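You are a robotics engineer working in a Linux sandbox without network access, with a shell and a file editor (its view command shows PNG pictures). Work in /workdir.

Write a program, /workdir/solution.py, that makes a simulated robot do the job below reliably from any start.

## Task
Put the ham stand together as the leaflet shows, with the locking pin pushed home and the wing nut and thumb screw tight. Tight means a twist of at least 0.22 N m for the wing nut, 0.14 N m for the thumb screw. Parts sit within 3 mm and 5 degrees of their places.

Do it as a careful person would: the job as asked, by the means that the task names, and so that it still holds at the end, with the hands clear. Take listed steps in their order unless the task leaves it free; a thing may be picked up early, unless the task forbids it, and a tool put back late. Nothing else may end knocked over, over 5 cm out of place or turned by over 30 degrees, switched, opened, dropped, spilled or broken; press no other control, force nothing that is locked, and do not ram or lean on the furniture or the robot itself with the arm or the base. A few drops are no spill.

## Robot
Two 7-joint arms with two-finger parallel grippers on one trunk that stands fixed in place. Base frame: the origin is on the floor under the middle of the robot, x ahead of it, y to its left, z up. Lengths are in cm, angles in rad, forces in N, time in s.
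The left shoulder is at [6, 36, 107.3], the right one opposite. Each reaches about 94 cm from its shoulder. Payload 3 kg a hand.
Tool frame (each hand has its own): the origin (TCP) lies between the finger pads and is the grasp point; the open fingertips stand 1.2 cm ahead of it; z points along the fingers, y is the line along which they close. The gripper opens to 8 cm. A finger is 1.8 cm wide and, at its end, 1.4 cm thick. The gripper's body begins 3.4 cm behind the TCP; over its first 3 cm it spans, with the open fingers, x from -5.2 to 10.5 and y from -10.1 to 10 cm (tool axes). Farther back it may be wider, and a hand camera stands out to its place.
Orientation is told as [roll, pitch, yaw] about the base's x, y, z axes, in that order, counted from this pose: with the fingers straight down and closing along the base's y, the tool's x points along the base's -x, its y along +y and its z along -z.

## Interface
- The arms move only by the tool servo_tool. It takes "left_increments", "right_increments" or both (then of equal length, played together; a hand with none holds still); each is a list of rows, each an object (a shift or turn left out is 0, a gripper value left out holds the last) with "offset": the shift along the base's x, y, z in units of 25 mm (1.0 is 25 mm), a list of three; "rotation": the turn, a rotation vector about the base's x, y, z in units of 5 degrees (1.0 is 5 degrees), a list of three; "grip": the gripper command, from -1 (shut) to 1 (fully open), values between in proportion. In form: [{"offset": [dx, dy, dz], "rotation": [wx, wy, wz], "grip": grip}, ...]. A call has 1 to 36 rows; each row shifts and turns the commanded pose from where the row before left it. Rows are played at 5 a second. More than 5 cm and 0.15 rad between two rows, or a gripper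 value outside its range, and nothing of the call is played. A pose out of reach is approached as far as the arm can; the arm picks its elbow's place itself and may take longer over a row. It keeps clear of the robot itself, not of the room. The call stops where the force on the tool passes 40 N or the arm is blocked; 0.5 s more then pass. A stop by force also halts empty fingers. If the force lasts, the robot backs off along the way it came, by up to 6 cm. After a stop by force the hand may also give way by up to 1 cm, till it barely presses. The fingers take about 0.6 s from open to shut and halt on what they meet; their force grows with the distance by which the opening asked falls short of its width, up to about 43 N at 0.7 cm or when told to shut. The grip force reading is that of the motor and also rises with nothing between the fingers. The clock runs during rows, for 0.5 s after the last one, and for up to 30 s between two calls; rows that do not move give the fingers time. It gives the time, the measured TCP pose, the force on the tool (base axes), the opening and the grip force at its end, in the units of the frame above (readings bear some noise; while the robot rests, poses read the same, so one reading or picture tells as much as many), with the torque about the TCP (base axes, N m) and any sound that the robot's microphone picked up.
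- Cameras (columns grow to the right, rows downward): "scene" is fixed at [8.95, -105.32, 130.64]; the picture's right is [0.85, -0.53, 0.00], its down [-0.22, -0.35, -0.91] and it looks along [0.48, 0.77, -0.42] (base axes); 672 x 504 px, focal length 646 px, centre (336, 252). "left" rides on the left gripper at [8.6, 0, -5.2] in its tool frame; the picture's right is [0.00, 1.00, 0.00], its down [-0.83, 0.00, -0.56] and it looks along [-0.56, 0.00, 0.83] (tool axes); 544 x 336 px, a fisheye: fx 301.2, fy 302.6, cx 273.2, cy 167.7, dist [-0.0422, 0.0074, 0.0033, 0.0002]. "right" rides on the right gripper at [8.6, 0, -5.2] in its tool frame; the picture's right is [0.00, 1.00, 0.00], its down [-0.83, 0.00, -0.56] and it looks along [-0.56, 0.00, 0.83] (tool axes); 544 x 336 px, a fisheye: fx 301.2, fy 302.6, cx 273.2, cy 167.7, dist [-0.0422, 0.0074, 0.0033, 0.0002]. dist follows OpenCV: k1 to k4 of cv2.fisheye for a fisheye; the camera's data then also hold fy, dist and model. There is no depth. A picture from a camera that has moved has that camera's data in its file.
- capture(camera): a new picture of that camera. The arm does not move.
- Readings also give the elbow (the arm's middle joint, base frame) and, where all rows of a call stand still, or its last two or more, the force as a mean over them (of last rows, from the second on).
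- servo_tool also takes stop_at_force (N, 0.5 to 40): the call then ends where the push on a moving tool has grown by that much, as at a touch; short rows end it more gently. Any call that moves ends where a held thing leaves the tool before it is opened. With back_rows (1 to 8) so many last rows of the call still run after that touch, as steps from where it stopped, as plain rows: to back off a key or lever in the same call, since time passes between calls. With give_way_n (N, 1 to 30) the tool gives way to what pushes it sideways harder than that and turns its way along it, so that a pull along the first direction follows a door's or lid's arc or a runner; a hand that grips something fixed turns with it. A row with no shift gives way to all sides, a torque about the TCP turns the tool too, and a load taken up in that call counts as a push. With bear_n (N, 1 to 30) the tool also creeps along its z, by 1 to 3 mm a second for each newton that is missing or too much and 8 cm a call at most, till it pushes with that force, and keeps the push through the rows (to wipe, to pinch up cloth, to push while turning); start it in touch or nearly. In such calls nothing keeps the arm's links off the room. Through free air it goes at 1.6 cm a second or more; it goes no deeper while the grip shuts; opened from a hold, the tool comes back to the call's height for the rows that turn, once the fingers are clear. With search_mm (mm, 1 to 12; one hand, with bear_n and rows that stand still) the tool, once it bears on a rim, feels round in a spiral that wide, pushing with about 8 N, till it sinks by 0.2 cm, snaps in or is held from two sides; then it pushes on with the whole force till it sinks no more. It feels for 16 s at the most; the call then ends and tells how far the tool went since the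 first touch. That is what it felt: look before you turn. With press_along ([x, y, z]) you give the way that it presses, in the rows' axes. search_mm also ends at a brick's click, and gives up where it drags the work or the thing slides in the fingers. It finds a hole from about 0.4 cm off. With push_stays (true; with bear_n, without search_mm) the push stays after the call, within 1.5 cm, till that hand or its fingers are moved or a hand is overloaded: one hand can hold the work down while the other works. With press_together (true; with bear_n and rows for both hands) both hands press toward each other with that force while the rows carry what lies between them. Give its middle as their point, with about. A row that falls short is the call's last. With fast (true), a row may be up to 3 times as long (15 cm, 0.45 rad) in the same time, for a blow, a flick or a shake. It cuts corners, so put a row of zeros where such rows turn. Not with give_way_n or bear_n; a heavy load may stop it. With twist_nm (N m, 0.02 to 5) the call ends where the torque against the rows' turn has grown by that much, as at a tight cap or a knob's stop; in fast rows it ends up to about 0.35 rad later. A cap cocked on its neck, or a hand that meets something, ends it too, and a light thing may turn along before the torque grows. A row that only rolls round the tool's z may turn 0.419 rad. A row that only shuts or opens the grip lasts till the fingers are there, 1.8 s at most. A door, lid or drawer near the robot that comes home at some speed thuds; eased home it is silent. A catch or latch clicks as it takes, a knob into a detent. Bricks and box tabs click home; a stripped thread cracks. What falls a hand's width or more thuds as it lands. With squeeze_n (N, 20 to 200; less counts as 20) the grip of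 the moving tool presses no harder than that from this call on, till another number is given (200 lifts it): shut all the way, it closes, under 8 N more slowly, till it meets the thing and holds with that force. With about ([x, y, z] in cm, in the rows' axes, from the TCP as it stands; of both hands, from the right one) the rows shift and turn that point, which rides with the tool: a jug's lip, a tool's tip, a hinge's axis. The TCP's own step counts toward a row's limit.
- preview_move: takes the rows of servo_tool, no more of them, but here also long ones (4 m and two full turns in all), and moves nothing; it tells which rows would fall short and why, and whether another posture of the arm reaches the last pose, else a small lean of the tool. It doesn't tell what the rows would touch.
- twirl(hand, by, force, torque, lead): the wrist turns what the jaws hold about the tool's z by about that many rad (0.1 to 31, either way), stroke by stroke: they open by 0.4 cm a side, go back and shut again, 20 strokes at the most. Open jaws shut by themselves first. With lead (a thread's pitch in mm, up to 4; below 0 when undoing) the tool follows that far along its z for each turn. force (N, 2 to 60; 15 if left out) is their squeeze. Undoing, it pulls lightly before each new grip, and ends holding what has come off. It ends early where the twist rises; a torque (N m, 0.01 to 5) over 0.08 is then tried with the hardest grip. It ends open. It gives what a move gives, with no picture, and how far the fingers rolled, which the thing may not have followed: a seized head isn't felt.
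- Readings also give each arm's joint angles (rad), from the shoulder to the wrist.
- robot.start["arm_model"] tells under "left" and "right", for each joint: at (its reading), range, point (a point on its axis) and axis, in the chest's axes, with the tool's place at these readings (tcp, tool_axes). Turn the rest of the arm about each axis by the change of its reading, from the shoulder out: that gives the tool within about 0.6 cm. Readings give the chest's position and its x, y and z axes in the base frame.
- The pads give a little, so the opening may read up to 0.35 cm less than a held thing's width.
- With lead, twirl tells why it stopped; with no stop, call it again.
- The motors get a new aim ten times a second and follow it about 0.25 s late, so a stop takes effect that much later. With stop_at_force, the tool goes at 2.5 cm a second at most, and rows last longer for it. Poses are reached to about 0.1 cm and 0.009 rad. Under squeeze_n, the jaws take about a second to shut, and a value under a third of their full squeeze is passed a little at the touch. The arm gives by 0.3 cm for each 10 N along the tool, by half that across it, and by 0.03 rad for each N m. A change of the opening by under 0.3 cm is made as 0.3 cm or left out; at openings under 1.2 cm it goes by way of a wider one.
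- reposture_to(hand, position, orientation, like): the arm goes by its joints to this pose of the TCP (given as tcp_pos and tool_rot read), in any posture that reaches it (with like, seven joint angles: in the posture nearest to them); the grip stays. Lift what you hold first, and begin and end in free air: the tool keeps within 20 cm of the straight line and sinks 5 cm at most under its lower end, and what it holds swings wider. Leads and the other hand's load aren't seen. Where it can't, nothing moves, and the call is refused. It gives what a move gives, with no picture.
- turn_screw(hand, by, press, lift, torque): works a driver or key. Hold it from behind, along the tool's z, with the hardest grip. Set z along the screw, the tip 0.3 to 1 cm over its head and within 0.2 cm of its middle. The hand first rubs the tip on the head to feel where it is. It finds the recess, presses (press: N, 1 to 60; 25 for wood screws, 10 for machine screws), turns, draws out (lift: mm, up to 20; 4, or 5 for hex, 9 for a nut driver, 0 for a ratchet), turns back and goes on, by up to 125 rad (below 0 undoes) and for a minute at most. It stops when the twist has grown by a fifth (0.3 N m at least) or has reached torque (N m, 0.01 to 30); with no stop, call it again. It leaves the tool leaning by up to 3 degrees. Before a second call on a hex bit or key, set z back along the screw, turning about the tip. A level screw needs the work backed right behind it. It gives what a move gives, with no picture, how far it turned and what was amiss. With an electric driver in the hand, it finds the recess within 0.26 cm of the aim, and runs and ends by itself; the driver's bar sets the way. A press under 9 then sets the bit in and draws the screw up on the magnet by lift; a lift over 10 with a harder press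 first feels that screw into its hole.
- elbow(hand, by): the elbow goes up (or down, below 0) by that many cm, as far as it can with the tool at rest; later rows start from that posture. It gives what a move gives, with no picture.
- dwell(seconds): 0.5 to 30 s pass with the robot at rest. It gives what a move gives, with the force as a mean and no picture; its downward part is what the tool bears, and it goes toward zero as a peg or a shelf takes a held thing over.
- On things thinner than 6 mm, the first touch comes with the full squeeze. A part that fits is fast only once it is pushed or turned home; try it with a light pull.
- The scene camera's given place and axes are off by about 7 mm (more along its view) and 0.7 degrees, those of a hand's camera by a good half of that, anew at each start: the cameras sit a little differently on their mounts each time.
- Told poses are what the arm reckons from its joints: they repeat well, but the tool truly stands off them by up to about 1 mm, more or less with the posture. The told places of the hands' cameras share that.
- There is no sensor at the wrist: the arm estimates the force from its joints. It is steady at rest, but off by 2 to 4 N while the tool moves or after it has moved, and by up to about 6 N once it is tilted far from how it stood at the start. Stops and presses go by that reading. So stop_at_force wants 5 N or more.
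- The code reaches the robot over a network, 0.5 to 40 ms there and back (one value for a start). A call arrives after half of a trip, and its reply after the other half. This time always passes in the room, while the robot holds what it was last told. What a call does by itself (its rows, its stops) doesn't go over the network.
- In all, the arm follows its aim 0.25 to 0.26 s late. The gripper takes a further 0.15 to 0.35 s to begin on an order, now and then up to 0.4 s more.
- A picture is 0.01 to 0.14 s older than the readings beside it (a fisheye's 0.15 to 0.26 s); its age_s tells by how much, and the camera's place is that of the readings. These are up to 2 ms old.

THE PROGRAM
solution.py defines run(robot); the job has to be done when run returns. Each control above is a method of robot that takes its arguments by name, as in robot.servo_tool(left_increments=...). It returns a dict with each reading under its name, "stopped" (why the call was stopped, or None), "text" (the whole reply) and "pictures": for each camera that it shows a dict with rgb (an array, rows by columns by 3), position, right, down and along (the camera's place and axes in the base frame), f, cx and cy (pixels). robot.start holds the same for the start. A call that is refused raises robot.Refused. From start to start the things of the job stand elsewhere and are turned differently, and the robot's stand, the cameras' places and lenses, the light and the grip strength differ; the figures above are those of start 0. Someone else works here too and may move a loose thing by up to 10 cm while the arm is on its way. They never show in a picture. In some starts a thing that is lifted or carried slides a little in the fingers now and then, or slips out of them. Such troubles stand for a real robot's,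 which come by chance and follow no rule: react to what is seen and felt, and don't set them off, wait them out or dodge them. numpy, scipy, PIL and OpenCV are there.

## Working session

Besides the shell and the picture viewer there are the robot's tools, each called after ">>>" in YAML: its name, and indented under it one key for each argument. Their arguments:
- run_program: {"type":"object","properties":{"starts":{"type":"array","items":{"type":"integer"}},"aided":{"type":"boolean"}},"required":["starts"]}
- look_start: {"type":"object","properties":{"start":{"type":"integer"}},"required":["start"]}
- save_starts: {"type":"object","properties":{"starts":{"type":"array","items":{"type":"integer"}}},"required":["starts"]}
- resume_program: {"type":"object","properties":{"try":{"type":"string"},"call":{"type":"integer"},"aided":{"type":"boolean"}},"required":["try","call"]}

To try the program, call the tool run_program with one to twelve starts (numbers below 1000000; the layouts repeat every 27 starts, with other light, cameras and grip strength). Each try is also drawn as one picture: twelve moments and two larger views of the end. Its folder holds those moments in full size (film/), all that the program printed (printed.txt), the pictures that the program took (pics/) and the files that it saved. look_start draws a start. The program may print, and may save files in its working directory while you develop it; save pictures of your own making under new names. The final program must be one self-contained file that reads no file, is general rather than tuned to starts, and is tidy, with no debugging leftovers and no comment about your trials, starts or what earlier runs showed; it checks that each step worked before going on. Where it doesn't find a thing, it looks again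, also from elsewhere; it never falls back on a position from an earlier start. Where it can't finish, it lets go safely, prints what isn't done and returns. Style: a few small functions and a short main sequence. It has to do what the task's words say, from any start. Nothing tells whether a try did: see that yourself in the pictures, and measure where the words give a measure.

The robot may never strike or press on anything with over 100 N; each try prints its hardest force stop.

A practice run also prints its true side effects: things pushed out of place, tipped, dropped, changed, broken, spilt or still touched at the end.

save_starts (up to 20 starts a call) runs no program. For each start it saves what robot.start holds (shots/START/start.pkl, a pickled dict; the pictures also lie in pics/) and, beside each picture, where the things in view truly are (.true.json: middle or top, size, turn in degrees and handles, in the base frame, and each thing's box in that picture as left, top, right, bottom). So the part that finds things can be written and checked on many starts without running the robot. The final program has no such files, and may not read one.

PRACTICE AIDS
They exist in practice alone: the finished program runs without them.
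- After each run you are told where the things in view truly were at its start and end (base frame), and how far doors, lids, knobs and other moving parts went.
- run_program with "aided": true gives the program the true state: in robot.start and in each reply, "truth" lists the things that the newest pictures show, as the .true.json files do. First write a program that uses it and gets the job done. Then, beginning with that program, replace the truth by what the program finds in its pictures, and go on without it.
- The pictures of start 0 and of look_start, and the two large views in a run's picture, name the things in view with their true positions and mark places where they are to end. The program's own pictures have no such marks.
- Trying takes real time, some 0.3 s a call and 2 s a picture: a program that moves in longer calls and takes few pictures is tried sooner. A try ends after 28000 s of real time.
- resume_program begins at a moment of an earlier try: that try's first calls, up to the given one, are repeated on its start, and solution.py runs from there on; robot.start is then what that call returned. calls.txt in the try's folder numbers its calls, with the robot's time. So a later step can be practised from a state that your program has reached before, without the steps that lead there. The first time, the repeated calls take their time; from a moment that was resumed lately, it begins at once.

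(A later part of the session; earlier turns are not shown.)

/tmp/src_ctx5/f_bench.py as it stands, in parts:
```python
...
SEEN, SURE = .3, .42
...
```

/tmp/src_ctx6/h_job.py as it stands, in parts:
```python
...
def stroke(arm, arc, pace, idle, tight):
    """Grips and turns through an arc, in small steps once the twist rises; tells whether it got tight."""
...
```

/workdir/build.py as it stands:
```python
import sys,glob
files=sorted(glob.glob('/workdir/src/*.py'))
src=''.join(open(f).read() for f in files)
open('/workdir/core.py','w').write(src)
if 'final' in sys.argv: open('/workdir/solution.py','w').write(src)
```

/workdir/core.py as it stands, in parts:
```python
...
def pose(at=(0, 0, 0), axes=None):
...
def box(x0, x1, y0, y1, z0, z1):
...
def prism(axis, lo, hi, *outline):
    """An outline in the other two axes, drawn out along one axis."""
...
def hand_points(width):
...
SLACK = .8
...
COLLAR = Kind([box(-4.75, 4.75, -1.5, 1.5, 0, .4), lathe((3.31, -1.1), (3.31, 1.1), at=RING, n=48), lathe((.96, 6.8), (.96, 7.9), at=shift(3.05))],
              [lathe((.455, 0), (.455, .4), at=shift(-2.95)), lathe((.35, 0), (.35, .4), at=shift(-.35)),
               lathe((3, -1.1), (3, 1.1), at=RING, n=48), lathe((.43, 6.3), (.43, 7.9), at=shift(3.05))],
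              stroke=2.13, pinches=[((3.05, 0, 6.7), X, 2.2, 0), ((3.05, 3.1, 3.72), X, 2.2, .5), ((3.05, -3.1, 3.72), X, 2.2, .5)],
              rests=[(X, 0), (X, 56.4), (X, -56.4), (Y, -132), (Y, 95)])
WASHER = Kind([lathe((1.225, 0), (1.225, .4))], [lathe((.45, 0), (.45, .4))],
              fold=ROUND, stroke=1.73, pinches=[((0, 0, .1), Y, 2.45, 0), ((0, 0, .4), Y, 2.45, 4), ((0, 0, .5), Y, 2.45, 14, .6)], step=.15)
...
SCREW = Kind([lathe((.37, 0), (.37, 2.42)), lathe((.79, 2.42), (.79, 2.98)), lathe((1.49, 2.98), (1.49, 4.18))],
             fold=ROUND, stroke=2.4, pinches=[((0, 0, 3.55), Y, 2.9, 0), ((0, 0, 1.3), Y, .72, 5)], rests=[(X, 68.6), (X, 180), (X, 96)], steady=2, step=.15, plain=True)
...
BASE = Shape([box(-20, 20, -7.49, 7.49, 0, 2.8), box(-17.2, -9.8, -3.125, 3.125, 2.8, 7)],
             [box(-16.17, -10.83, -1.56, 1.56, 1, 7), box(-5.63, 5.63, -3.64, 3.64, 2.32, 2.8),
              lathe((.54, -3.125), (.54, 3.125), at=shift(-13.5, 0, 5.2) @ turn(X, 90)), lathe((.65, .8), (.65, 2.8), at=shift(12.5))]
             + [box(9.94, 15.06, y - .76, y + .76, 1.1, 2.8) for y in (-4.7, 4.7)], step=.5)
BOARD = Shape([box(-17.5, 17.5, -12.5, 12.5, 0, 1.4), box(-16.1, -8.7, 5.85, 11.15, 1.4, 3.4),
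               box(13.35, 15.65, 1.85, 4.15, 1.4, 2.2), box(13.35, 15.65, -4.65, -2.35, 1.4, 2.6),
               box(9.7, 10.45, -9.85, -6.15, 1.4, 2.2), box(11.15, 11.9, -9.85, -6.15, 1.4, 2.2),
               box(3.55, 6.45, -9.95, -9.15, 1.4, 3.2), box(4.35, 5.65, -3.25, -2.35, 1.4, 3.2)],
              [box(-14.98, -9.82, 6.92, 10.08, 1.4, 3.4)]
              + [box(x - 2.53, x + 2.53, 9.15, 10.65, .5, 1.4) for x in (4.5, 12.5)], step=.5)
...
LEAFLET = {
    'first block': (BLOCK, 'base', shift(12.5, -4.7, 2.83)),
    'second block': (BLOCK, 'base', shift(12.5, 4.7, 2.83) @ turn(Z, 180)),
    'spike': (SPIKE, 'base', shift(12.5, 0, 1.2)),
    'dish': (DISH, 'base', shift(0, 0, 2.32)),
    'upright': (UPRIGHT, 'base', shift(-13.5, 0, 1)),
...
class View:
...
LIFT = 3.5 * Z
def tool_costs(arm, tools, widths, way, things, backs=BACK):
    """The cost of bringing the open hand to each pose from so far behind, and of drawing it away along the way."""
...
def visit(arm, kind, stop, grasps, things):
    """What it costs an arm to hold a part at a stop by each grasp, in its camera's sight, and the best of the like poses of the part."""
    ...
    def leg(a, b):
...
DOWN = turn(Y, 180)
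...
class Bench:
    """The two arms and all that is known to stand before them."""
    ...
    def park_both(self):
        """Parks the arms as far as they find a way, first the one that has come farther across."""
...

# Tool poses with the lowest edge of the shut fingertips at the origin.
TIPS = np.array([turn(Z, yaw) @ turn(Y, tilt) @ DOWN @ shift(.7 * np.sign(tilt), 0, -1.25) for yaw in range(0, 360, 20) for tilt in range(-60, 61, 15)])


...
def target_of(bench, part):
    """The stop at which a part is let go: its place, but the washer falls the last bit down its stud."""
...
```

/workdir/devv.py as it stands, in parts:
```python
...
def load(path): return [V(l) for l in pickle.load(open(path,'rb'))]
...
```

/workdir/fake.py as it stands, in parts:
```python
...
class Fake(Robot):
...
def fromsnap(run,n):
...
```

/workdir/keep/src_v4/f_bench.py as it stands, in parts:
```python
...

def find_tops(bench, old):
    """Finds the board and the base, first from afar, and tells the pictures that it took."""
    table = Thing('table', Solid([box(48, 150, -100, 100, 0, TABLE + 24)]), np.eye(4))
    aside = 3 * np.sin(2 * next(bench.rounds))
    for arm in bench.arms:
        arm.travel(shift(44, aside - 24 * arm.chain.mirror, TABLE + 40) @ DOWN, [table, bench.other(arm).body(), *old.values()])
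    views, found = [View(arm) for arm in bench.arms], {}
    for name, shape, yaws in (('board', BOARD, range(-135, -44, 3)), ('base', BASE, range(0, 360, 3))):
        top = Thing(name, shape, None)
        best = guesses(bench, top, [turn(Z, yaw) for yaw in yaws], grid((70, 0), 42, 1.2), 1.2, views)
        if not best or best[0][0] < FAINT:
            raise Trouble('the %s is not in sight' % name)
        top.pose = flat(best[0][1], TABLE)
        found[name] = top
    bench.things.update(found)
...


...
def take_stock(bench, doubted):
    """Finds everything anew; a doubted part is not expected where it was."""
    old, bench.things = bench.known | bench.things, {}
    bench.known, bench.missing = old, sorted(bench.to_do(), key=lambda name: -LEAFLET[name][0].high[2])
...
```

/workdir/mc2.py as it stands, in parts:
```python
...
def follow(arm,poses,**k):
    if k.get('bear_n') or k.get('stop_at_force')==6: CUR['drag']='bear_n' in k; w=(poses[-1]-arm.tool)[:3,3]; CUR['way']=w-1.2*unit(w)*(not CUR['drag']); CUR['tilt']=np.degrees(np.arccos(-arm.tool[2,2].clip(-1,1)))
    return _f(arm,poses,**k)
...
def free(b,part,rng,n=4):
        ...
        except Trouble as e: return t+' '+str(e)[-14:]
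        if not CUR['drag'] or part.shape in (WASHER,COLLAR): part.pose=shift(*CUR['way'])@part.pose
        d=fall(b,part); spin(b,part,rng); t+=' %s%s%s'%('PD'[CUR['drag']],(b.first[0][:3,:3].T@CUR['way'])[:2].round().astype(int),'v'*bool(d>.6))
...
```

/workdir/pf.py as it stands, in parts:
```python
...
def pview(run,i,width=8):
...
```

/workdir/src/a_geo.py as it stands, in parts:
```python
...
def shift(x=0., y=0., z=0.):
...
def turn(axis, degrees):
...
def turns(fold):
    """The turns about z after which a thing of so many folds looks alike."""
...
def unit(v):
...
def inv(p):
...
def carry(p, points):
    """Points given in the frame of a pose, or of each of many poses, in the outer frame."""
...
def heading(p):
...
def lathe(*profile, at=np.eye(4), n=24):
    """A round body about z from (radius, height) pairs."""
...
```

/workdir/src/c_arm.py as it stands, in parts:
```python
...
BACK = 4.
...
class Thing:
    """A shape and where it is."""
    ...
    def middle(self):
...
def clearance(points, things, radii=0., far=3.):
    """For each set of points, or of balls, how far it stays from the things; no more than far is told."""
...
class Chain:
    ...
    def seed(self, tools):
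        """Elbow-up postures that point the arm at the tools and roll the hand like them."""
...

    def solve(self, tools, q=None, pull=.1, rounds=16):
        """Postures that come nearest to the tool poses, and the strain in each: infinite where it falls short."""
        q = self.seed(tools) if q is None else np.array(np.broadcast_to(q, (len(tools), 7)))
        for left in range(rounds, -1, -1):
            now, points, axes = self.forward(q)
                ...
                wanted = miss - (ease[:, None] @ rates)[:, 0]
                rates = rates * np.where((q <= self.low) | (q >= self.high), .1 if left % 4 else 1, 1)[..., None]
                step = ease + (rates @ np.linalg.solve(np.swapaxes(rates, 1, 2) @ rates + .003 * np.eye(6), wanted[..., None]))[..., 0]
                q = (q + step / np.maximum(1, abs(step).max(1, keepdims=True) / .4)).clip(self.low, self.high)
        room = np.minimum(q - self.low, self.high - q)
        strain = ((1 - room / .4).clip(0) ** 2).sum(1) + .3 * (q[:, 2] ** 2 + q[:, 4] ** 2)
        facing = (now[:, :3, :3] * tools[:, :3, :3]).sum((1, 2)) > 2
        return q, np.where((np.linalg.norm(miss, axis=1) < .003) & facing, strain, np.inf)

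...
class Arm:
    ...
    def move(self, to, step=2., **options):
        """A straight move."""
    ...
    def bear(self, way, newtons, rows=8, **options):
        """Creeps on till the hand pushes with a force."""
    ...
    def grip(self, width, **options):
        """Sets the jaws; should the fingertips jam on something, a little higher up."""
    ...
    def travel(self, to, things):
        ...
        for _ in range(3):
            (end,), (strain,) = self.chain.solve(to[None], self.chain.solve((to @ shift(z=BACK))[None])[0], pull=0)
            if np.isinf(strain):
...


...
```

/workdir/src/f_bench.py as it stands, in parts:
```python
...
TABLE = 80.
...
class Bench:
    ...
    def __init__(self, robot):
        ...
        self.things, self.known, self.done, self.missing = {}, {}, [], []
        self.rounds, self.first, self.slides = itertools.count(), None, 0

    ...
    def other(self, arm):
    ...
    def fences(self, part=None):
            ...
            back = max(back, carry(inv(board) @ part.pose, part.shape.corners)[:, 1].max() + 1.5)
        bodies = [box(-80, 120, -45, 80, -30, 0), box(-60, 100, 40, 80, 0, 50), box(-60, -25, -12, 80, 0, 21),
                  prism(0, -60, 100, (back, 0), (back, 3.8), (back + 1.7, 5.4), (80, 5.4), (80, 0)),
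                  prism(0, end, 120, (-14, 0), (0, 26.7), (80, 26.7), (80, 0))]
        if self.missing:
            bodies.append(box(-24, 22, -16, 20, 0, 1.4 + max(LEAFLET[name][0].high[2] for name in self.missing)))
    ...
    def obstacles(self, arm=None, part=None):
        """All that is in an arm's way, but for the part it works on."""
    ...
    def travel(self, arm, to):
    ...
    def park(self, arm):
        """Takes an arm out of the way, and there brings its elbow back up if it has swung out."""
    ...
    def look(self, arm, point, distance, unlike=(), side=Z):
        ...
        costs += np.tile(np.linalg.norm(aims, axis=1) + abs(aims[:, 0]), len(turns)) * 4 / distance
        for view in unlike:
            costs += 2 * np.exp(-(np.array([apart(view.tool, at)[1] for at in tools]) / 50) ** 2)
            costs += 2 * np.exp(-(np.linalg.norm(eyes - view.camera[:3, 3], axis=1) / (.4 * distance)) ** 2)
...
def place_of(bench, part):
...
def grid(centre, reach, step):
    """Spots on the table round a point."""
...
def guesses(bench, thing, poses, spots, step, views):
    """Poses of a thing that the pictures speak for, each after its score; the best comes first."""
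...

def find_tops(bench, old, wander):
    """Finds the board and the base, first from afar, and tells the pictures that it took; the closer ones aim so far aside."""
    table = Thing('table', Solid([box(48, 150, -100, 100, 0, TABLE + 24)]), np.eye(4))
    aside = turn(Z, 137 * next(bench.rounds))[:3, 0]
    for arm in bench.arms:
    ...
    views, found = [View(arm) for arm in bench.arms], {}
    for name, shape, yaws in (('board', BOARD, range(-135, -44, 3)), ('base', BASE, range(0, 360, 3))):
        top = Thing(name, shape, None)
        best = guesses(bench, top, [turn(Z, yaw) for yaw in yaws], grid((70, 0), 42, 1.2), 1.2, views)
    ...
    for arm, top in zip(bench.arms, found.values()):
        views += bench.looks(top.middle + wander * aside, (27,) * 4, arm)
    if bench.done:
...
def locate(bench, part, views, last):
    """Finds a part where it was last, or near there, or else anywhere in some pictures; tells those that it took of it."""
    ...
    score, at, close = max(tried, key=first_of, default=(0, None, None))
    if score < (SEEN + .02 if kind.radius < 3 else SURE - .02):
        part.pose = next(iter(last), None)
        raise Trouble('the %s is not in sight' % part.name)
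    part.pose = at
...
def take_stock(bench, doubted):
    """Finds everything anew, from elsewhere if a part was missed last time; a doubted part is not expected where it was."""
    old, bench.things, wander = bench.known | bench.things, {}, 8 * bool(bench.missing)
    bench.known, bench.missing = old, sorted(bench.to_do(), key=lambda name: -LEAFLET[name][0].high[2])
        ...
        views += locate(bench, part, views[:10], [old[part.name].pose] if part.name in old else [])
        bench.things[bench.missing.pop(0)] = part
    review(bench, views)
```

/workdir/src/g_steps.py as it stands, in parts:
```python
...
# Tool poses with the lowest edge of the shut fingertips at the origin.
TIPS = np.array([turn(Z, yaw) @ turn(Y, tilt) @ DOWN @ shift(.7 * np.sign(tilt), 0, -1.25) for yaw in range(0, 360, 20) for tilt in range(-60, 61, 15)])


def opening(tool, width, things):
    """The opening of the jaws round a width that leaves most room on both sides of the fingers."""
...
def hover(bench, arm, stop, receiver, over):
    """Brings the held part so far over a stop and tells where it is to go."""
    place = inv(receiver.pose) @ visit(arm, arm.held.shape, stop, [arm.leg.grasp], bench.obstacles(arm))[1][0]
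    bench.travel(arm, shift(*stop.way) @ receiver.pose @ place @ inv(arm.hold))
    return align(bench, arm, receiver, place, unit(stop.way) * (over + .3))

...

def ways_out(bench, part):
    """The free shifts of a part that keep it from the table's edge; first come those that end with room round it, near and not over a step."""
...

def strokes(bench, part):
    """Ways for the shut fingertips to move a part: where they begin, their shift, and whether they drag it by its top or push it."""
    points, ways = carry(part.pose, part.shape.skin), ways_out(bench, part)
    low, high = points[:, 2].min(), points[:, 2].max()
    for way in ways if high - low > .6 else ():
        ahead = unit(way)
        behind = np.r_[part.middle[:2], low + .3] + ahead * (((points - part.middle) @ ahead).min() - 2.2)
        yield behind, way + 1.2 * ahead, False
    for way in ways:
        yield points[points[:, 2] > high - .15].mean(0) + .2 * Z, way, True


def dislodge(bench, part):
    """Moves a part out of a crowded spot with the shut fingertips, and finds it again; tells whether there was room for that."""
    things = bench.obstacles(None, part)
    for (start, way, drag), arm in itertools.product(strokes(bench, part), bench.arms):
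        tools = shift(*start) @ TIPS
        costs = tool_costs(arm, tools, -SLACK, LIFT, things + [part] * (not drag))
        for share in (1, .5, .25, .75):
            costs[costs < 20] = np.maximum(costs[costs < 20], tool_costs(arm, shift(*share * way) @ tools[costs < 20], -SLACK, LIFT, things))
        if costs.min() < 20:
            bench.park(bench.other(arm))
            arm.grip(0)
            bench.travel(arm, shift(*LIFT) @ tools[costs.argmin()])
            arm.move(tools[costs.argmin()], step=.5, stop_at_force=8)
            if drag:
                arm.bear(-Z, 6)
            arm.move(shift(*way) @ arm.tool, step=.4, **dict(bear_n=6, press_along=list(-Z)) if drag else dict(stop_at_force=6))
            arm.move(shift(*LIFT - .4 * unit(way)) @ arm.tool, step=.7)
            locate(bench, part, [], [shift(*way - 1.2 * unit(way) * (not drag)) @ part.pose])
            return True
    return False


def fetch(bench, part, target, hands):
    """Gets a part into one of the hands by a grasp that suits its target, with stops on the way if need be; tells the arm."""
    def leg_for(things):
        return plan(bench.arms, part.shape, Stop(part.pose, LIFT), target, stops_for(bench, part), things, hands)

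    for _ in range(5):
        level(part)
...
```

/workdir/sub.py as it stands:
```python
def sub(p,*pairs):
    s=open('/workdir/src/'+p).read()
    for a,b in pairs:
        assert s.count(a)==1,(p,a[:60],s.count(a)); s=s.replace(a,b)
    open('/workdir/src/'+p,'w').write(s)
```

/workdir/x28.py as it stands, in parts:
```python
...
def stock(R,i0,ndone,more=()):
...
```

View /tmp/a.png

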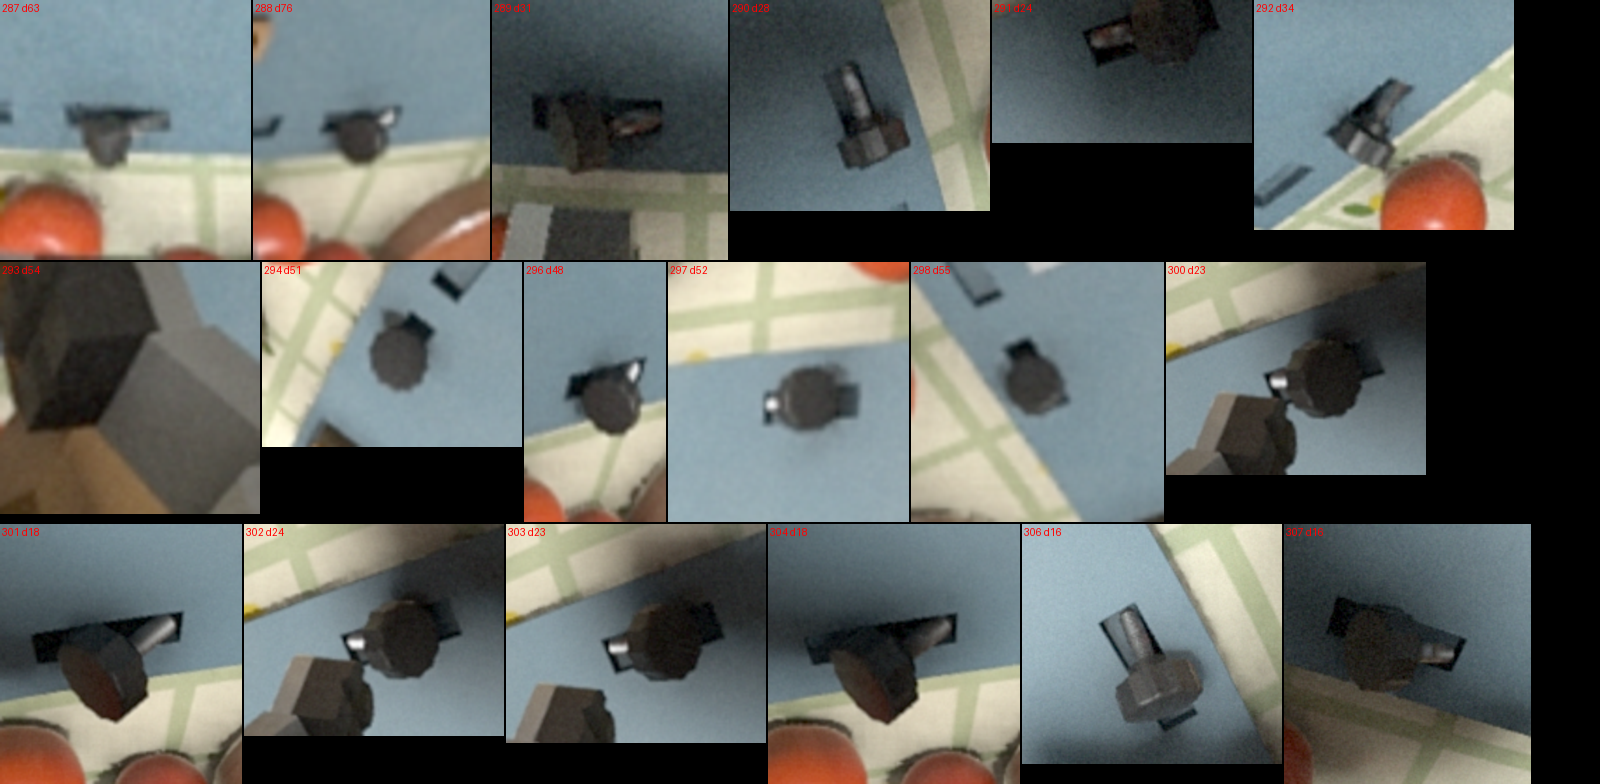

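```bash
cd /workdir; cat > p.py <<'E'
from sub import sub
sub('c_arm.py',
("""    def solve(self, tools, q=None, pull=.1, rounds=16):
        \"\"\"Postures that come nearest to the tool poses, and the strain in each: infinite where it falls short.\"\"\"
        q = self.seed(tools) if q is None else np.array(np.broadcast_to(q, (len(tools), 7)))
""","""    def solve(self, tools, q=None, pull=.1, rounds=16, spare=0.):
        \"\"\"Postures that come nearest to the tool poses, with so much spare range, and the strain in each: infinite where it falls short.\"\"\"
        q = self.seed(tools) if q is None else np.array(np.broadcast_to(q, (len(tools), 7)))
        low, high = self.low - spare, self.high + spare
"""),
("np.where((q <= self.low) | (q >= self.high),","np.where((q <= low) | (q >= high),"),
(".4)).clip(self.low, self.high)",".4)).clip(low, high)"),
("room = np.minimum(q - self.low, self.high - q)","room = np.minimum(q - low, high - q)"),
("(to @ shift(z=BACK))[None])[0], pull=0)","(to @ shift(z=BACK))[None])[0], pull=0, spare=.09)"))
sub('f_bench.py',
("self.rounds, self.first, self.slides = itertools.count(), None, 0","self.dice, self.first, self.slides, self.misses = np.random.default_rng(0), None, 0, 0"),
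("""unlike the places of some earlier pictures.\"\"\"""","""unlike the places of some earlier pictures.

        After a search in vain, chance has a say in the place.
        \"\"\""""),
("""        for view in unlike:
""","""        costs += 2 * bool(self.misses) * self.dice.random(len(costs))
        for view in unlike:
"""),
("def find_tops(bench, old, wander):","def find_tops(bench, old):"),
("and tells the pictures that it took; the closer ones aim so far aside.","and tells the pictures that it took; after a search in vain, they aim aside."),
("turn(Z, 137 * next(bench.rounds))[:3, 0]","turn(Z, 360 * bench.dice.random())[:3, 0]"),
("top.middle + wander * aside","top.middle + 8 * bool(bench.misses) * aside"),
("""    if score < (SEEN + .02 if kind.radius < 3 else SURE - .02):
        part.pose = next(iter(last), None)
""","""    if score < (SEEN + .02 if kind.radius < 3 else SURE - .02) - .02 * min(bench.misses, 2):
        part.pose, bench.misses = next(iter(last), None), bench.misses + 1
"""),
("Finds everything anew, from elsewhere if a part was missed last time; a doubted","Finds everything anew; a doubted"),
("old, bench.things, wander = bench.known | bench.things, {}, 8 * bool(bench.missing)","old, bench.things = bench.known | bench.things, {}"),
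("find_tops(bench, old, wander)","find_tops(bench, old)"),
("""        bench.things[bench.missing.pop(0)] = part
""","""        bench.things[bench.missing.pop(0)] = part
    bench.misses = 0
"""))
s=open('src/g_steps.py').read()
a=s.index('def ways_out('); b=s.index('def fetch(')
new='''def strokes(bench, part):
    """The strokes by which shut fingertips can push a part from behind, or drag it by its top, and keep it from the table's edge."""
    things, points, board = bench.obstacles(None, part), carry(part.pose, part.shape.skin), bench.first[0]
    low, high = points[:, 2].min(), points[:, 2].max()
    least, forward = min(0, clearance(points[None] + .3 * Z, things)[0]) - .1, max(.3, carry(inv(board), part.middle)[1] + 12)
    tops = shift(*points[points[:, 2] > high - .15].mean(0) + .2 * Z) @ TIPS
    for arm in bench.arms:
        on_top = tops[tool_costs(arm, tops, -SLACK, LIFT, things) < 20]
        for ahead, lead in itertools.product(turns(18)[:, :3, 0], (0, 1.2)[:1 + (high - low > .6)]):
            tools = on_top
            if lead:
                tools = shift(*np.r_[part.middle[:2], low + .3] + ahead * (((points - part.middle) @ ahead).min() - 1 - lead)) @ TIPS
                tools = tools[tool_costs(arm, tools, -SLACK, LIFT, things + [part]) < 20]
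            costs = np.zeros(len(tools))
            for way in np.outer(np.arange(1, 8) * 1.6, ahead):
                if -way @ board[:3, 1] > forward or clearance(points + .3 * Z + np.linspace(0, way, 20)[:, None], things).min() < least:
                    break
                costs = np.maximum(costs, tool_costs(arm, shift(*way + lead * ahead) @ tools, -SLACK, LIFT, things))
                tools, costs = tools[costs < 20], costs[costs < 20]
                if not len(tools):
                    break
                yield Stroke(arm, tools[costs.argmin()], way, lead)


def promise(bench, part, way):
    """How good a place a part would have after a shift: with room for the jaws in many headings, and for the hand above."""
    things, reach = bench.obstacles(None, part), part.shape.radius + 2.5
    foot = np.r_[part.middle[:2], carry(part.pose, part.shape.corners)[:, 2].min()] + way
    if clearance((foot - .8 * Z)[None, None], things)[0] > 0:
        foot[2] = TABLE
    room = np.vstack([lathe(ring, n=16) for ring in ((reach / 2, .5), (reach, .5), (reach, 2), (4, 6), (7, 10), (7, 20))])
    tools = shift(*foot + .2 * Z) @ TIPS.reshape(18, -1, 4, 4)[:, 2:-2].reshape(-1, 4, 4)
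    fits = np.min([tool_costs(arm, tools, part.shape.grasps[0].width, LIFT, things) for arm in bench.arms], 0) < 20
    return fits.reshape(2, 9, -1).any((0, 2)).mean() - 2 * np.mean(clearance((room + foot)[:, None], things) < 0)


def dislodge(bench, part):
    """Moves a part out of a crowded spot with the shut fingertips, and finds it again; tells whether there was room for that."""
    def merit(stroke):
        return promised(*stroke.way.round(1)) + .1 * bool(stroke.lead) - np.linalg.norm(stroke.way) / 150 + .05 * bench.dice.random()

    promised = functools.cache(lambda *way: promise(bench, part, np.array(way)))
    best = max(strokes(bench, part), key=merit, default=None)
    if best:
        arm, tool, way, lead = best
        bench.park(bench.other(arm))
        arm.grip(0)
        bench.travel(arm, shift(*LIFT) @ tool)
        arm.move(tool, step=.5, stop_at_force=8)
        if lead:
            arm.move(shift(*way + lead * unit(way)) @ arm.tool, step=.4, stop_at_force=7)
        else:
            arm.bear(-Z, 6)
            arm.move(shift(*way) @ arm.tool, step=.4, bear_n=6, press_along=list(-Z))
        arm.move(shift(*LIFT - .4 * unit(way)) @ arm.tool, step=.7)
        locate(bench, part, [], [shift(*way) @ part.pose])
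    return bool(best)


'''
s=s[:a]+new+s[b:]
open('src/g_steps.py','w').write(s)
sub('g_steps.py',
("""for tilt in range(-60, 61, 15)])
""","""for tilt in range(-60, 61, 15)])
# A stroke of the fingertips: their first pose, the shift of the part, and how far they go before they touch it; 0 is a drag by its top.
Stroke = collections.namedtuple('Stroke', 'arm tool way lead')
"""),
("""    \"\"\"Brings the held part so far over a stop and tells where it is to go.\"\"\"
    place = inv(receiver.pose) @ visit(arm, arm.held.shape, stop, [arm.leg.grasp], bench.obstacles(arm))[1][0]
    bench.travel(arm, shift(*stop.way) @ receiver.pose @ place @ inv(arm.hold))
""","""    \"\"\"Brings the held part so far over a stop and tells where it is to go.  A small one rises over the open board, where a fall does no harm.\"\"\"
    place = inv(receiver.pose) @ visit(arm, arm.held.shape, stop, [arm.leg.grasp], bench.obstacles(arm))[1][0]
    tool = shift(*stop.way) @ receiver.pose @ place @ inv(arm.hold)
    for x in (3, 7, 11) if arm.held.shape.radius < 3 and (tool - arm.tool)[2, 3] > 12 else ():
        with contextlib.suppress(NoWay):
            bench.travel(arm, shift(*(carry(bench.first[0], (x, 0, 0)) - tool[:3, 3])[:2]) @ tool)
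            break
    bench.travel(arm, tool)
"""))
s=open('mc2.py').read()
s=s.replace("k.get('stop_at_force')==6","k.get('stop_at_force')==7").replace("if not CUR['drag'] or part.shape in (WASHER,COLLAR): part.pose","if not CUR['drag'] or part.shape is not SCREW: part.pose")
open('mc2.py','w').write(s)
E
python p.py; python build.py; grep -n "def turns" -A4 src/a_geo.py;  grep -n "def shift" -A4 src/a_geo.py; grep -n "rounds" src/*.py | grep bench; (OMP_NUM_THREADS=1 timeout 400 python mc2.py win 20 0 13 > /tmp/o1 2>&1 &  OMP_NUM_THREADS=1 timeout 400 python mc2.py thu 21 0 13 > /tmp/o2 2>&1; wait); cat /tmp/o1 /tmp/o2
```

```text
37:def turns(fold):
38-    """The turns about z after which a thing of so many folds looks alike."""
39-    return np.array([turn(Z, 360 * k / fold) for k in range(fold)])
40-
41-
28:def shift(x=0., y=0., z=0.):
29-    return pose((x, y, z))
30-
31-
32-def turn(axis, degrees):
src/h_job.py:353:    bench, rounds, doubted = Bench(robot), collections.Counter(), None
src/h_job.py:354:    while rounds[len(bench.done)] < ATTEMPTS:
src/h_job.py:355:        rounds[len(bench.done)] += 1
wing nut 87s 6 of 7 0/7 h1[17 -1] D[-1  1] D[-5  1] ok | 0/11 h3[21  2] D[-8  1] ok | 13/0 h0[20 -11] D[6 -1] ok | 13/1 h0[20  4] D[0 5] D[1 2] D[2 0] D[-1 -1] | 13/5 h3[22  4] D[-8 -1] ok | 13/7 h3[21  3] D[-8 -1] ok | 13/10 h3[25  7] D[-3  1] ok
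thumb screw 224s 5 of 10 21/3 h3[22  3] D[-6 -7] D[-6 -7] D[-6 -7] D[-6 -7] | 21/4 h3[32 -2] D[10 -6] D[5 -6] D[10 -6] D[10 -6] | 21/6 h3[25 -5] D[-11   2] D[-11   2] D[-11   2] D[-11   2] | 0/0 h3[21 -4] D[-8  1] ok | 0/2 h3[30  3] D[-8 -1] D[-8 -1] D[-8 -1] D[-8 -1] | 0/6 h3[33  0] D[3 9] ok | 0/8 h0[23  6] D[2 2] D[0 3] D[0 3] D[2 2] | 13/2 h3[28 -5] D[0 -6] D[0 -6] ok | 13/5 h3[30 -7] D[8 -1] ok | 13/12 h3[33 -2] D[2 -6] D[2 -6] ok
```

```bash
cd /workdir; cat > p.py <<'E'
from sub import sub
sub('g_steps.py',
("""and finds it again; tells whether there was room for that.\"\"\"
    def merit(stroke):
        return promised(*stroke.way.round(1)) + .1 * bool(stroke.lead) - np.linalg.norm(stroke.way) / 150 + .05 * bench.dice.random()

    promised = functools.cache(lambda *way: promise(bench, part, np.array(way)))
""","""and finds it again; tells whether there was room for that.

    A push is surer than a drag, which may only tip or roll the part; chance says by how much, lest a vain stroke be repeated.
    \"\"\"
    def merit(stroke):
        return promised(*stroke.way.round(1)) + surer * bool(stroke.lead) - np.linalg.norm(stroke.way) / 150 + .08 * bench.dice.random()

    promised, surer = functools.cache(lambda *way: promise(bench, part, np.array(way))), bench.dice.uniform(.1, .7)
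"""))
E
python p.py; python build.py; cat > x36.py <<'E'
from mc2 import *
for run,n,name in (('050_start1046',691,'wing nut'),('050_start1046',807,'wing nut'),('050_start1042',1113,'wing nut')):
    robot,b=fromsnap(run,n); CUR['bench']=b; b.dice=np.random.default_rng(1); b.misses=0; part=b.things[name]; t0=time.time()
    print(run,n,carry(inv(b.first[0]),part.middle).round(1),free(b,part,np.random.default_rng(0)),carry(inv(b.first[0]),part.middle).round(1),round(time.time()-t0),flush=True)
robot=Fake(372); b=Bench(robot); seed(b,21); CUR['bench']=b; b.done=list(LEAFLET)[:8]
P=pickle.load(open('/tmp/s372.pkl','rb'))
for n,p in P.items(): b.things[n].pose=p
b.first=[P['board'],P['base']]; b.park_both(); part=b.things['wing nut']; print(372,free(b,part,np.random.default_rng(0)),carry(inv(b.first[0]),part.middle).round(1))
robot,b=fromsnap('050_start1043',690); b.dice=np.random.default_rng(1); b.misses=0; arm=b.arms[0]; core.align=lambda *a:0; hover(b,arm,target_of(b,arm.held),b.things['base'],.5); print('dish ok',arm.joints.round(2))
E
(OMP_NUM_THREADS=1 timeout 500 python x36.py > /tmp/o1 2>&1 &  OMP_NUM_THREADS=1 timeout 500 python t15.py all 17 20 16 2 8 > /tmp/o2 2>&1; wait); cat /tmp/o1; cut -c1-400 /tmp/o2
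```

```text
050_start1046 691 [18.2 -4.8  1.1]  D[ 0 10] D[3 4] ok [21.3  8.5  1.1] 10
050_start1046 807 [26.3  7.   0.8]  NONE [26.3  7.   0.8] 1
050_start1042 1113 [16.9  3.4  2.8]  P[0 3] D[-9 -2] ok [7.4 5.  2.8] 16
372  P[ 3 -1] D[ 1 -3] P[1 1] P[2 0] [25.8 11.3  0.7]
Traceback (most recent call last):
  File "/workdir/x36.py", line 9, in <module>
    robot,b=fromsnap('050_start1043',690); b.dice=np.random.default_rng(1); b.misses=0; arm=b.arms[0]; core.align=lambda *a:0; hover(b,arm,target_of(b,arm.held),b.things['base'],.5); print('dish ok',arm.joints.round(2))
                                                                                                                               ~~~~~^^^^^^^^^^^^^^^^^^^^^^^^^^^^^^^^^^^^^^^^^^^^^^^^^
  File "/workdir/core.py", line 1386, in hover
    bench.travel(arm, tool)
    ~~~~~~~~~~~~^^^^^^^^^^^
  File "/workdir/core.py", line 999, in travel
    arm.travel(to, self.obstacles(arm))
    ~~~~~~~~~~^^^^^^^^^^^^^^^^^^^^^^^^^
  File "/workdir/core.py", line 597, in travel
    raise NoWay('the %s arm cannot reach' % self.side)
core.NoWay: the left arm cannot reach
17 41s  fir:l0(9)r0 sec:l30(8)r0 spi:r0 dis:l0 upr:l0 pin:l30H0 col:l15 was:r0 win:l28(7)Tr80Wr0 thu:r0Tr200Wr0
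20 32s  fir:r0 sec:r30 spi:r0 dis:r0 upr:l15 pin:l30H0 col:r~15 was:r0 win:l28(7)Tr80Wl16 thu:r15Tr200Wr0
16 35s  fir:l15(8)r0 sec:r45r0 spi:r0 dis:r15 upr:l15 pin:l30H0 col:r~30 was:r1 win:r28(7)Tr80Wr0 thu:r0Tr200Wr0
2 64s  SLIDE fir:r15 sec:l30 spi:l1 dis:l1 upr:l15 pin:r30H30 col:l~30 was:r0 win:SHOVEl11(12)r15(11)Tr80Wr23 thu:r0Tr200Wr0
8 48s  fir:r30(10) sec:l[upr]1l0r0 spi:r1 dis:r15 upr:l15 pin:l30(8)H0 col:r30 was:r0 win:l28(7)Tr80Wr10 thu:l23Tr200Wr0
```

```bash
cd /workdir; cat > x36.py <<'E'
from mc2 import *
robot,b=fromsnap('050_start1043',690); b.dice=np.random.default_rng(1); b.misses=0; arm=b.arms[0]; c=arm.chain; t=target_of(b,arm.held)
like=visit(arm,arm.held.shape,t,[arm.leg.grasp],b.obstacles(arm))[1]; to=shift(*t.way)@like[0]@inv(arm.hold); q0=c.solve((to@shift(z=BACK))[None])[0]
for sp,r in ((.09,16),(.09,60),(.15,16),(.15,60)):
    q,s=c.solve(to[None],q0,pull=0,spare=sp,rounds=r); print(sp,r,q.round(3),s,gap(c.forward(q)[0][0],to).round(3))
robot=Fake(372); b=Bench(robot); seed(b,21); CUR['bench']=b; b.done=list(LEAFLET)[:8]
P=pickle.load(open('/tmp/s372.pkl','rb'))
for n,p in P.items(): b.things[n].pose=p
b.first=[P['board'],P['base']]; b.park_both(); part=b.things['wing nut']; R=b.first[0][:3,:3].T
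print(carry(inv(b.first[0]),b.things['upright'].pose[:3,3]).round(1))
print([('PD'[not s.lead],(R@s.way)[:2].round().astype(int).tolist(),round(float(promise(b,part,s.way)),2)) for s in strokes(b,part)])
for y in (2,0,-2,-4,-8):
    print(y,[round(float(promise(b,part,R.T@(x,y,0))),2) for x in range(-10,22,2)])
E
OMP_NUM_THREADS=1 timeout 500 python x36.py
```

```text
0.09 16 [[ 0.668  1.269  0.002  0.565  0.004  1.33  -0.917]] [inf] [ 0.136 -0.108  0.045  0.002  0.002 -0.   ]
0.09 60 [[ 0.668  1.269  0.002  0.565  0.004  1.33  -0.916]] [inf] [ 0.136 -0.108  0.045  0.002  0.002 -0.   ]
0.15 16 [[ 0.668  1.302  0.002  0.505  0.004  1.358 -0.916]] [inf] [ 0.086 -0.068  0.012  0.001  0.002 -0.   ]
0.15 60 [[ 0.668  1.302  0.002  0.505  0.004  1.358 -0.916]] [inf] [ 0.086 -0.068  0.012  0.001  0.002 -0.   ]
[53.6 -2.   1.1]
[('P', [-1, 2], -0.38), ('P', [-1, 1], -0.26), ('P', [-1, 1], -0.22), ('P', [-3, 2], -0.44), ('D', [-2, 0], -0.22), ('D', [-2, 0], -0.16), ('D', [-1, -1], -0.07), ('D', [1, -1], 0.08), ('D', [2, -2], 0.07), ('D', [3, -4], 0.29), ('D', [4, -5], -0.06), ('D', [1, -1], 0.01), ('D', [3, -2], 0.12), ('D', [4, -2], 0.22), ('D', [6, -3], 0.33), ('D', [2, 0], -0.19), ('D', [3, -1], -0.17), ('D', [5, -1], -0.17), ('D', [6, -1], -0.08), ('D', [8, -1], -0.08), ('D', [9, -2], -0.08), ('D', [11, -2], 0.11), ('P', [2, 0], -0.19), ('P', [3, -1], -0.17), ('D', [2, 0], -0.27), ('P', [2, 0], -0.27), ('P', [3, 1], -0.29)]
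2 [-0.54, -0.54, -0.54, -0.54, -0.5, -0.48, -0.46, -0.46, -0.46, -0.46, -0.46, -0.46, -0.46, -0.46, -0.46, -0.46]
0 [-0.26, -0.26, -0.26, -0.24, -0.18, -0.12, -0.19, -0.17, -0.17, -0.17, -0.17, -0.17, -0.17, -0.17, -0.17, -0.17]
-2 [-0.33, -0.33, -0.33, -0.29, -0.08, -0.01, 0.07, 0.22, 0.11, 0.0, 0.0, 0.22, 0.33, 0.33, 0.11, 0.0]
-4 [-0.5, -0.5, -0.5, -0.44, -0.27, -0.21, -0.1, 0.14, 0.03, -0.04, 0.0, 0.11, 0.22, 0.33, 0.44, 0.11]
-8 [-0.67, -0.69, -0.69, -0.58, -0.48, -0.42, -0.33, -0.38, -0.46, -0.48, -0.5, -0.5, -0.5, -0.46, -0.46, -0.46]
```

```bash
cd /workdir; cat > p.py <<'E'
from sub import sub
sub('f_bench.py',
("""    for name, shape, yaws in (('board', BOARD, range(-135, -44, 3)), ('base', BASE, range(0, 360, 3))):
""","""    base_yaws = heading(old['base'].pose) + np.arange(-60, 61, 3) if bench.done else range(0, 360, 3)
    for name, shape, yaws in (('board', BOARD, range(-135, -44, 3)), ('base', BASE, base_yaws)):
"""))
sub('c_arm.py',
("""        strain = ((1 - room / .4).clip(0) ** 2).sum(1) + .3 * (q[:, 2] ** 2 + q[:, 4] ** 2)
""","""        strain = ((1 - room / .4).clip(0) ** 2).sum(1) + .3 * (q[:, 2] ** 2 + q[:, 4] ** 2) + 20 * (.88 - q[:, 3]).clip(0)
"""))
E
grep -n "def heading" -A4 src/a_geo.py; python p.py; python build.py; cat > x37.py <<'E'
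from x28 import *
for R,i0 in (('048_start372',75),('048_start372',93),('048_start358',144)):
    V=[pview(R,i) for i in (i0,i0+1)]; b=Bench.__new__(Bench); b.things={}; b.done=[]; b.arms=[]
    t=Thing('base',BASE,None); g=guesses(b,t,[turn(Z,y) for y in range(0,360,3)],grid((70,0),42,1.2),1.2,V); print([(round(float(s),2),round(heading(p))) for s,p in g])
b,V=stock('048_start372',75,8); print(heading(b.things['base'].pose))
E
cat > x36.py <<'E'
from mc2 import *
robot=Fake(372); b=Bench(robot); seed(b,21); CUR['bench']=b; b.done=list(LEAFLET)[:8]
P=pickle.load(open('/tmp/s372.pkl','rb')); print(heading(P['base']),heading(b.things['base'].pose),P['base'][:3,3],b.things['base'].pose[:3,3])
for n in('board','wing nut'): b.things[n].pose=P[n]
b.things['base'].pose=P['base']@turn(Z,180*(abs(heading(inv(P['base'])@b.things['base'].pose))>90))
for n in b.done: b.things[n].pose=place_of(b,b.things[n])
b.things['thumb screw'].pose=P['thumb screw']
b.first=[P['board'],b.things['base'].pose]; b.park_both(); part=b.things['wing nut']; R=b.first[0][:3,:3].T
print(carry(inv(b.first[0]),b.things['upright'].pose[:3,3]).round(1))
print([('PD'[not s.lead],(R@s.way)[:2].round().astype(int).tolist(),round(float(promise(b,part,s.way)),2)) for s in strokes(b,part)])
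print(372,free(b,part,np.random.default_rng(0),6),carry(inv(b.first[0]),part.middle).round(1))
E
(OMP_NUM_THREADS=1 timeout 500 python x36.py > /tmp/o1 2>&1 &  OMP_NUM_THREADS=1 timeout 500 python x37.py > /tmp/o2 2>&1; wait); cat /tmp/o1 /tmp/o2
```

```text
72:def heading(p):
73-    return np.degrees(np.arctan2(p[1, 0], p[0, 0]))
74-
75-
76-def flat(p, height):
89.39626741594155 -90.999999999909 [ 69.591 -13.057  80.015] [ 71.  -13.1  80. ]
[26.6 -1.8  1. ]
[]
372  NONE [18.6 14.3  0.7]
[(0.42, -90), (0.42, -90), (0.42, 90), (0.36, 91), (0.35, 88), (0.22, 89)]
[(0.41, -91), (0.4, -91), (0.35, 90), (0.34, 91), (0.33, 92), (0.29, 92)]
[(0.42, -98), (0.42, -99), (0.39, 82), (0.34, -90), (0.32, 91), (0.31, 91)]
89.39626741594155
```

```bash
cd /workdir; cat > p.py <<'E'
from sub import sub
sub('g_steps.py',
("""# Tool poses with the lowest edge of the shut fingertips at the origin.
TIPS = np.array([turn(Z, yaw) @ turn(Y, tilt) @ DOWN @ shift(.7 * np.sign(tilt), 0, -1.25) for yaw in range(0, 360, 20) for tilt in range(-60, 61, 15)])
""","""# Tool poses with the lowest edge of the shut fingertips at the origin, by heading, tilt and cant.
TIPS = np.array([[[turn(Z, yaw) @ turn(Y, tilt) @ turn(X, cant) @ DOWN @ shift(.7 * np.sign(tilt), 1.2 * np.sign(cant), -1.25)
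                   for cant in (-20, 0, 20)] for tilt in range(-60, 61, 15)] for yaw in range(0, 360, 20)])
"""),
("""    tops = shift(*points[points[:, 2] > high - .15].mean(0) + .2 * Z) @ TIPS
""","""    tips = TIPS.reshape(-1, 4, 4)
    tops = shift(*points[points[:, 2] > high - .15].mean(0) + .2 * Z) @ tips
"""),
(".min() - 1 - lead)) @ TIPS",".min() - 1 - lead)) @ tips"),
("TIPS.reshape(18, -1, 4, 4)[:, 2:-2].reshape(-1, 4, 4)","TIPS[:, 2:-2, 1].reshape(-1, 4, 4)"))
E
python p.py; python build.py; python - <<'E'
from core import *
T=TIPS.reshape(-1,4,4); z=carry(T,hand_points(0))[...,2].min(1); print(z.min(),z.max())
E
time OMP_NUM_THREADS=1 timeout 500 python x36.py
```

```text
-6.175779133661107 -2.8277380437202737e-12
89.39626741594155 -90.999999999909 [ 69.591 -13.057  80.015] [ 71.  -13.1  80. ]
[26.6 -1.8  1. ]
[('D', [-2, 0], -0.27), ('D', [-1, -1], -0.29)]
372  D[-2  0] D[2 0] D[-2  0] NONE [17.  13.5  0.7]
real	0m8.382s
user	0m8.336s
sys	0m0.045s
```

```bash
cd /workdir; cat > x38.py <<'E'
exec(open('x36.py').read().split("print([('PD'")[0])
print(carry(TIPS[0,4],hand_points(0))[...,2].min(1))
T=b.obstacles(None,part); pts=carry(part.pose,NUT.skin); tips=TIPS.reshape(-1,4,4); a=b.arms[0]
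for d in ((0,0),(-4,0),(-8,0),(-14,0),(2,-4),(2,-8)):
  tops=shift(*pts[pts[:,2]>pts[:,2].max()-.15].mean(0)+.2*Z+R.T@(*d,0))@tips
  n=lambda th:int((tool_costs(a,tops,-SLACK,LIFT,th)<20).sum())
  print(d,'all',n(T),'none',n([]),'without:',[(i,t.name,k) for i,t in enumerate(T) if (k:=n([x for x in T if x is not t]))>n(T)])
print([(t.name,carry(inv(b.first[0]),t.middle).round()) for t in T[:12]])
E
OMP_NUM_THREADS=1 timeout 500 python x38.py
```

```text
89.39626741594155 -90.999999999909 [ 69.591 -13.057  80.015] [ 71.  -13.1  80. ]
[26.6 -1.8  1. ]
[-0.068 -0.    -0.068]
(0, 0) all 1 none 111 without: [(0, 'base', 2), (14, 'fence', 15)]
(-4, 0) all 7 none 132 without: [(7, 'board', 11), (14, 'fence', 46)]
(-8, 0) all 12 none 148 without: [(7, 'board', 15), (14, 'fence', 77)]
(-14, 0) all 15 none 168 without: [(7, 'board', 19), (14, 'fence', 98)]
(2, -4) all 3 none 154 without: [(0, 'base', 4), (7, 'board', 4), (14, 'fence', 10)]
(2, -8) all 6 none 229 without: [(0, 'base', 11), (2, 'thumb screw', 7), (7, 'board', 7), (14, 'fence', 8)]
[('base', array([40., -2.,  4.])), ('spike', array([53., -2.,  4.])), ('thumb screw', array([15., -4.,  2.])), ('first block', array([53., -7.,  4.])), ('washer', array([26., -2., 22.])), ('pin', array([27., -4.,  5.])), ('second block', array([53.,  3.,  4.])), ('board', array([0., 0., 2.])), ('collar', array([29., -2., 25.])), ('dish', array([40., -2.,  3.])), ('upright', array([29., -2., 12.])), ('fence', array([ 20.,  18., -15.]))]
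```

```bash
cd /workdir; python - <<'E'
import json,glob,collections,numpy as np
D=collections.defaultdict(list)
for s in range(27):
    T={}
    for f in glob.glob(f'shots/{s}/pics/*.true.json'):
        j=json.load(open(f)); L=j if isinstance(j,list) else [v for v in j.values() if isinstance(v,list)][0]
        for t in L:
            c=t.get('centre') or t.get('middle') or t.get('top'); T[t['name'],round(c[0]),round(c[1])]=(t['name'],np.array(c),t.get('size'))
    b=[c for n,c,_ in T.values() if 'parts board' in n][0]
    for n,c,z in T.values():
        x,y=b[1]-c[1],c[0]-b[0]
        if 12<y<32 and c[2]>79 and -30<x<70 and 'ham' not in n: D[n,round(x/2)*2,round(y/2)*2].append((x,y,z,c[2]))
for k,v in sorted(D.items(),key=lambda kv:kv[0][1]): print(k[0],len(v),np.round(np.mean([(a[0],a[1],a[3]) for a in v],0),1),v[0][2])
E
```

```text
piece of stale bread 1 [-26.2  20.9  81.5] [5.5, 4.5, 3.6]
upright arm 1 [-11.9  25.3  85.2] [9.7, 3.0, 22.1]
clay dish on the table 5 [-9.  23.5 81.8] [14.2, 13.5, 3.7]
wing nut 1 [-5.8 15.  80.8] [4.0, 1.9, 2.3]
ripe tomato 4 [ 1.8 23.6 82.5] [6.4, 6.4, 5.2]
ripe tomato 4 [ 9.  18.2 82.4] [6.4, 6.4, 5.2]
small clay dish 4 [32.  23.5 81.8] [14.2, 13.5, 3.7]
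ball of churro dough 8 [51.7 19.3 82.2] [5.8, 5.8, 5.0]
ball of churro dough 3 [51.8 26.5 82.3] [5.8, 5.8, 5.0]
```

```bash
cd /workdir; cat > p.py <<'E'
from sub import sub
sub('f_bench.py',
("""box(-60, -25, -12, 80, 0, 21),
                  prism(0, -60, 100, (back, 0), (back, 3.8), (back + 1.7, 5.4), (80, 5.4), (80, 0)),
                  prism(0, end, 120, (-14, 0), (0, 26.7), (80, 26.7), (80, 0))]
""","""box(-60, -25, -12, 80, 0, 21),
                  box(-60, 100, back, 80, 0, 3.8), prism(0, end, 120, (-14, 0), (0, 26.7), (80, 26.7), (80, 0))]
        bodies += [prism(0, *span, (back, 0), (back, 3.8), (back + 1.7, 5.4), (80, 5.4), (80, 0)) for span in ((-60, 13), (47, 100))]
"""))
E
cp src/f_bench.py /tmp/f_bench_before.py; python p.py; python build.py; (OMP_NUM_THREADS=1 timeout 500 python x36.py > /tmp/o1 2>&1 &  OMP_NUM_THREADS=1 timeout 500 python mc3.py win 21 0 > /tmp/o2 2>&1; wait); cat /tmp/o1 /tmp/o2
```

```text
89.39626741594155 -90.999999999909 [ 69.591 -13.057  80.015] [ 71.  -13.1  80. ]
[26.6 -1.8  1. ]
[('D', [-2, 0], -0.27), ('D', [-1, -1], -0.29)]
372  D[-2  0] D[2 0] D[-2  0] NONE [17.  13.5  0.7]
21 [72. 27.]
   (18.6, 14.3, 0) 0/12 0/6 0/11 0/11
   (8, 14.5, 0) 2/10 3/6 5/10 3/10
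   (9, 6, 1.4) 12/12 6/6 12/12 12/12
   (20.5, 3, 0) 0/0 0/0 0/0 0/0
0 [66. 27.]
   (18.6, 14.3, 0) 2/12 2/6 0/11 0/11
   (8, 14.5, 0) 4/10 3/6 5/10 4/10
   (9, 6, 1.4) 12/12 6/6 12/12 12/12
   (20.5, 3, 0) 0/0 0/0 0/0 0/0
```

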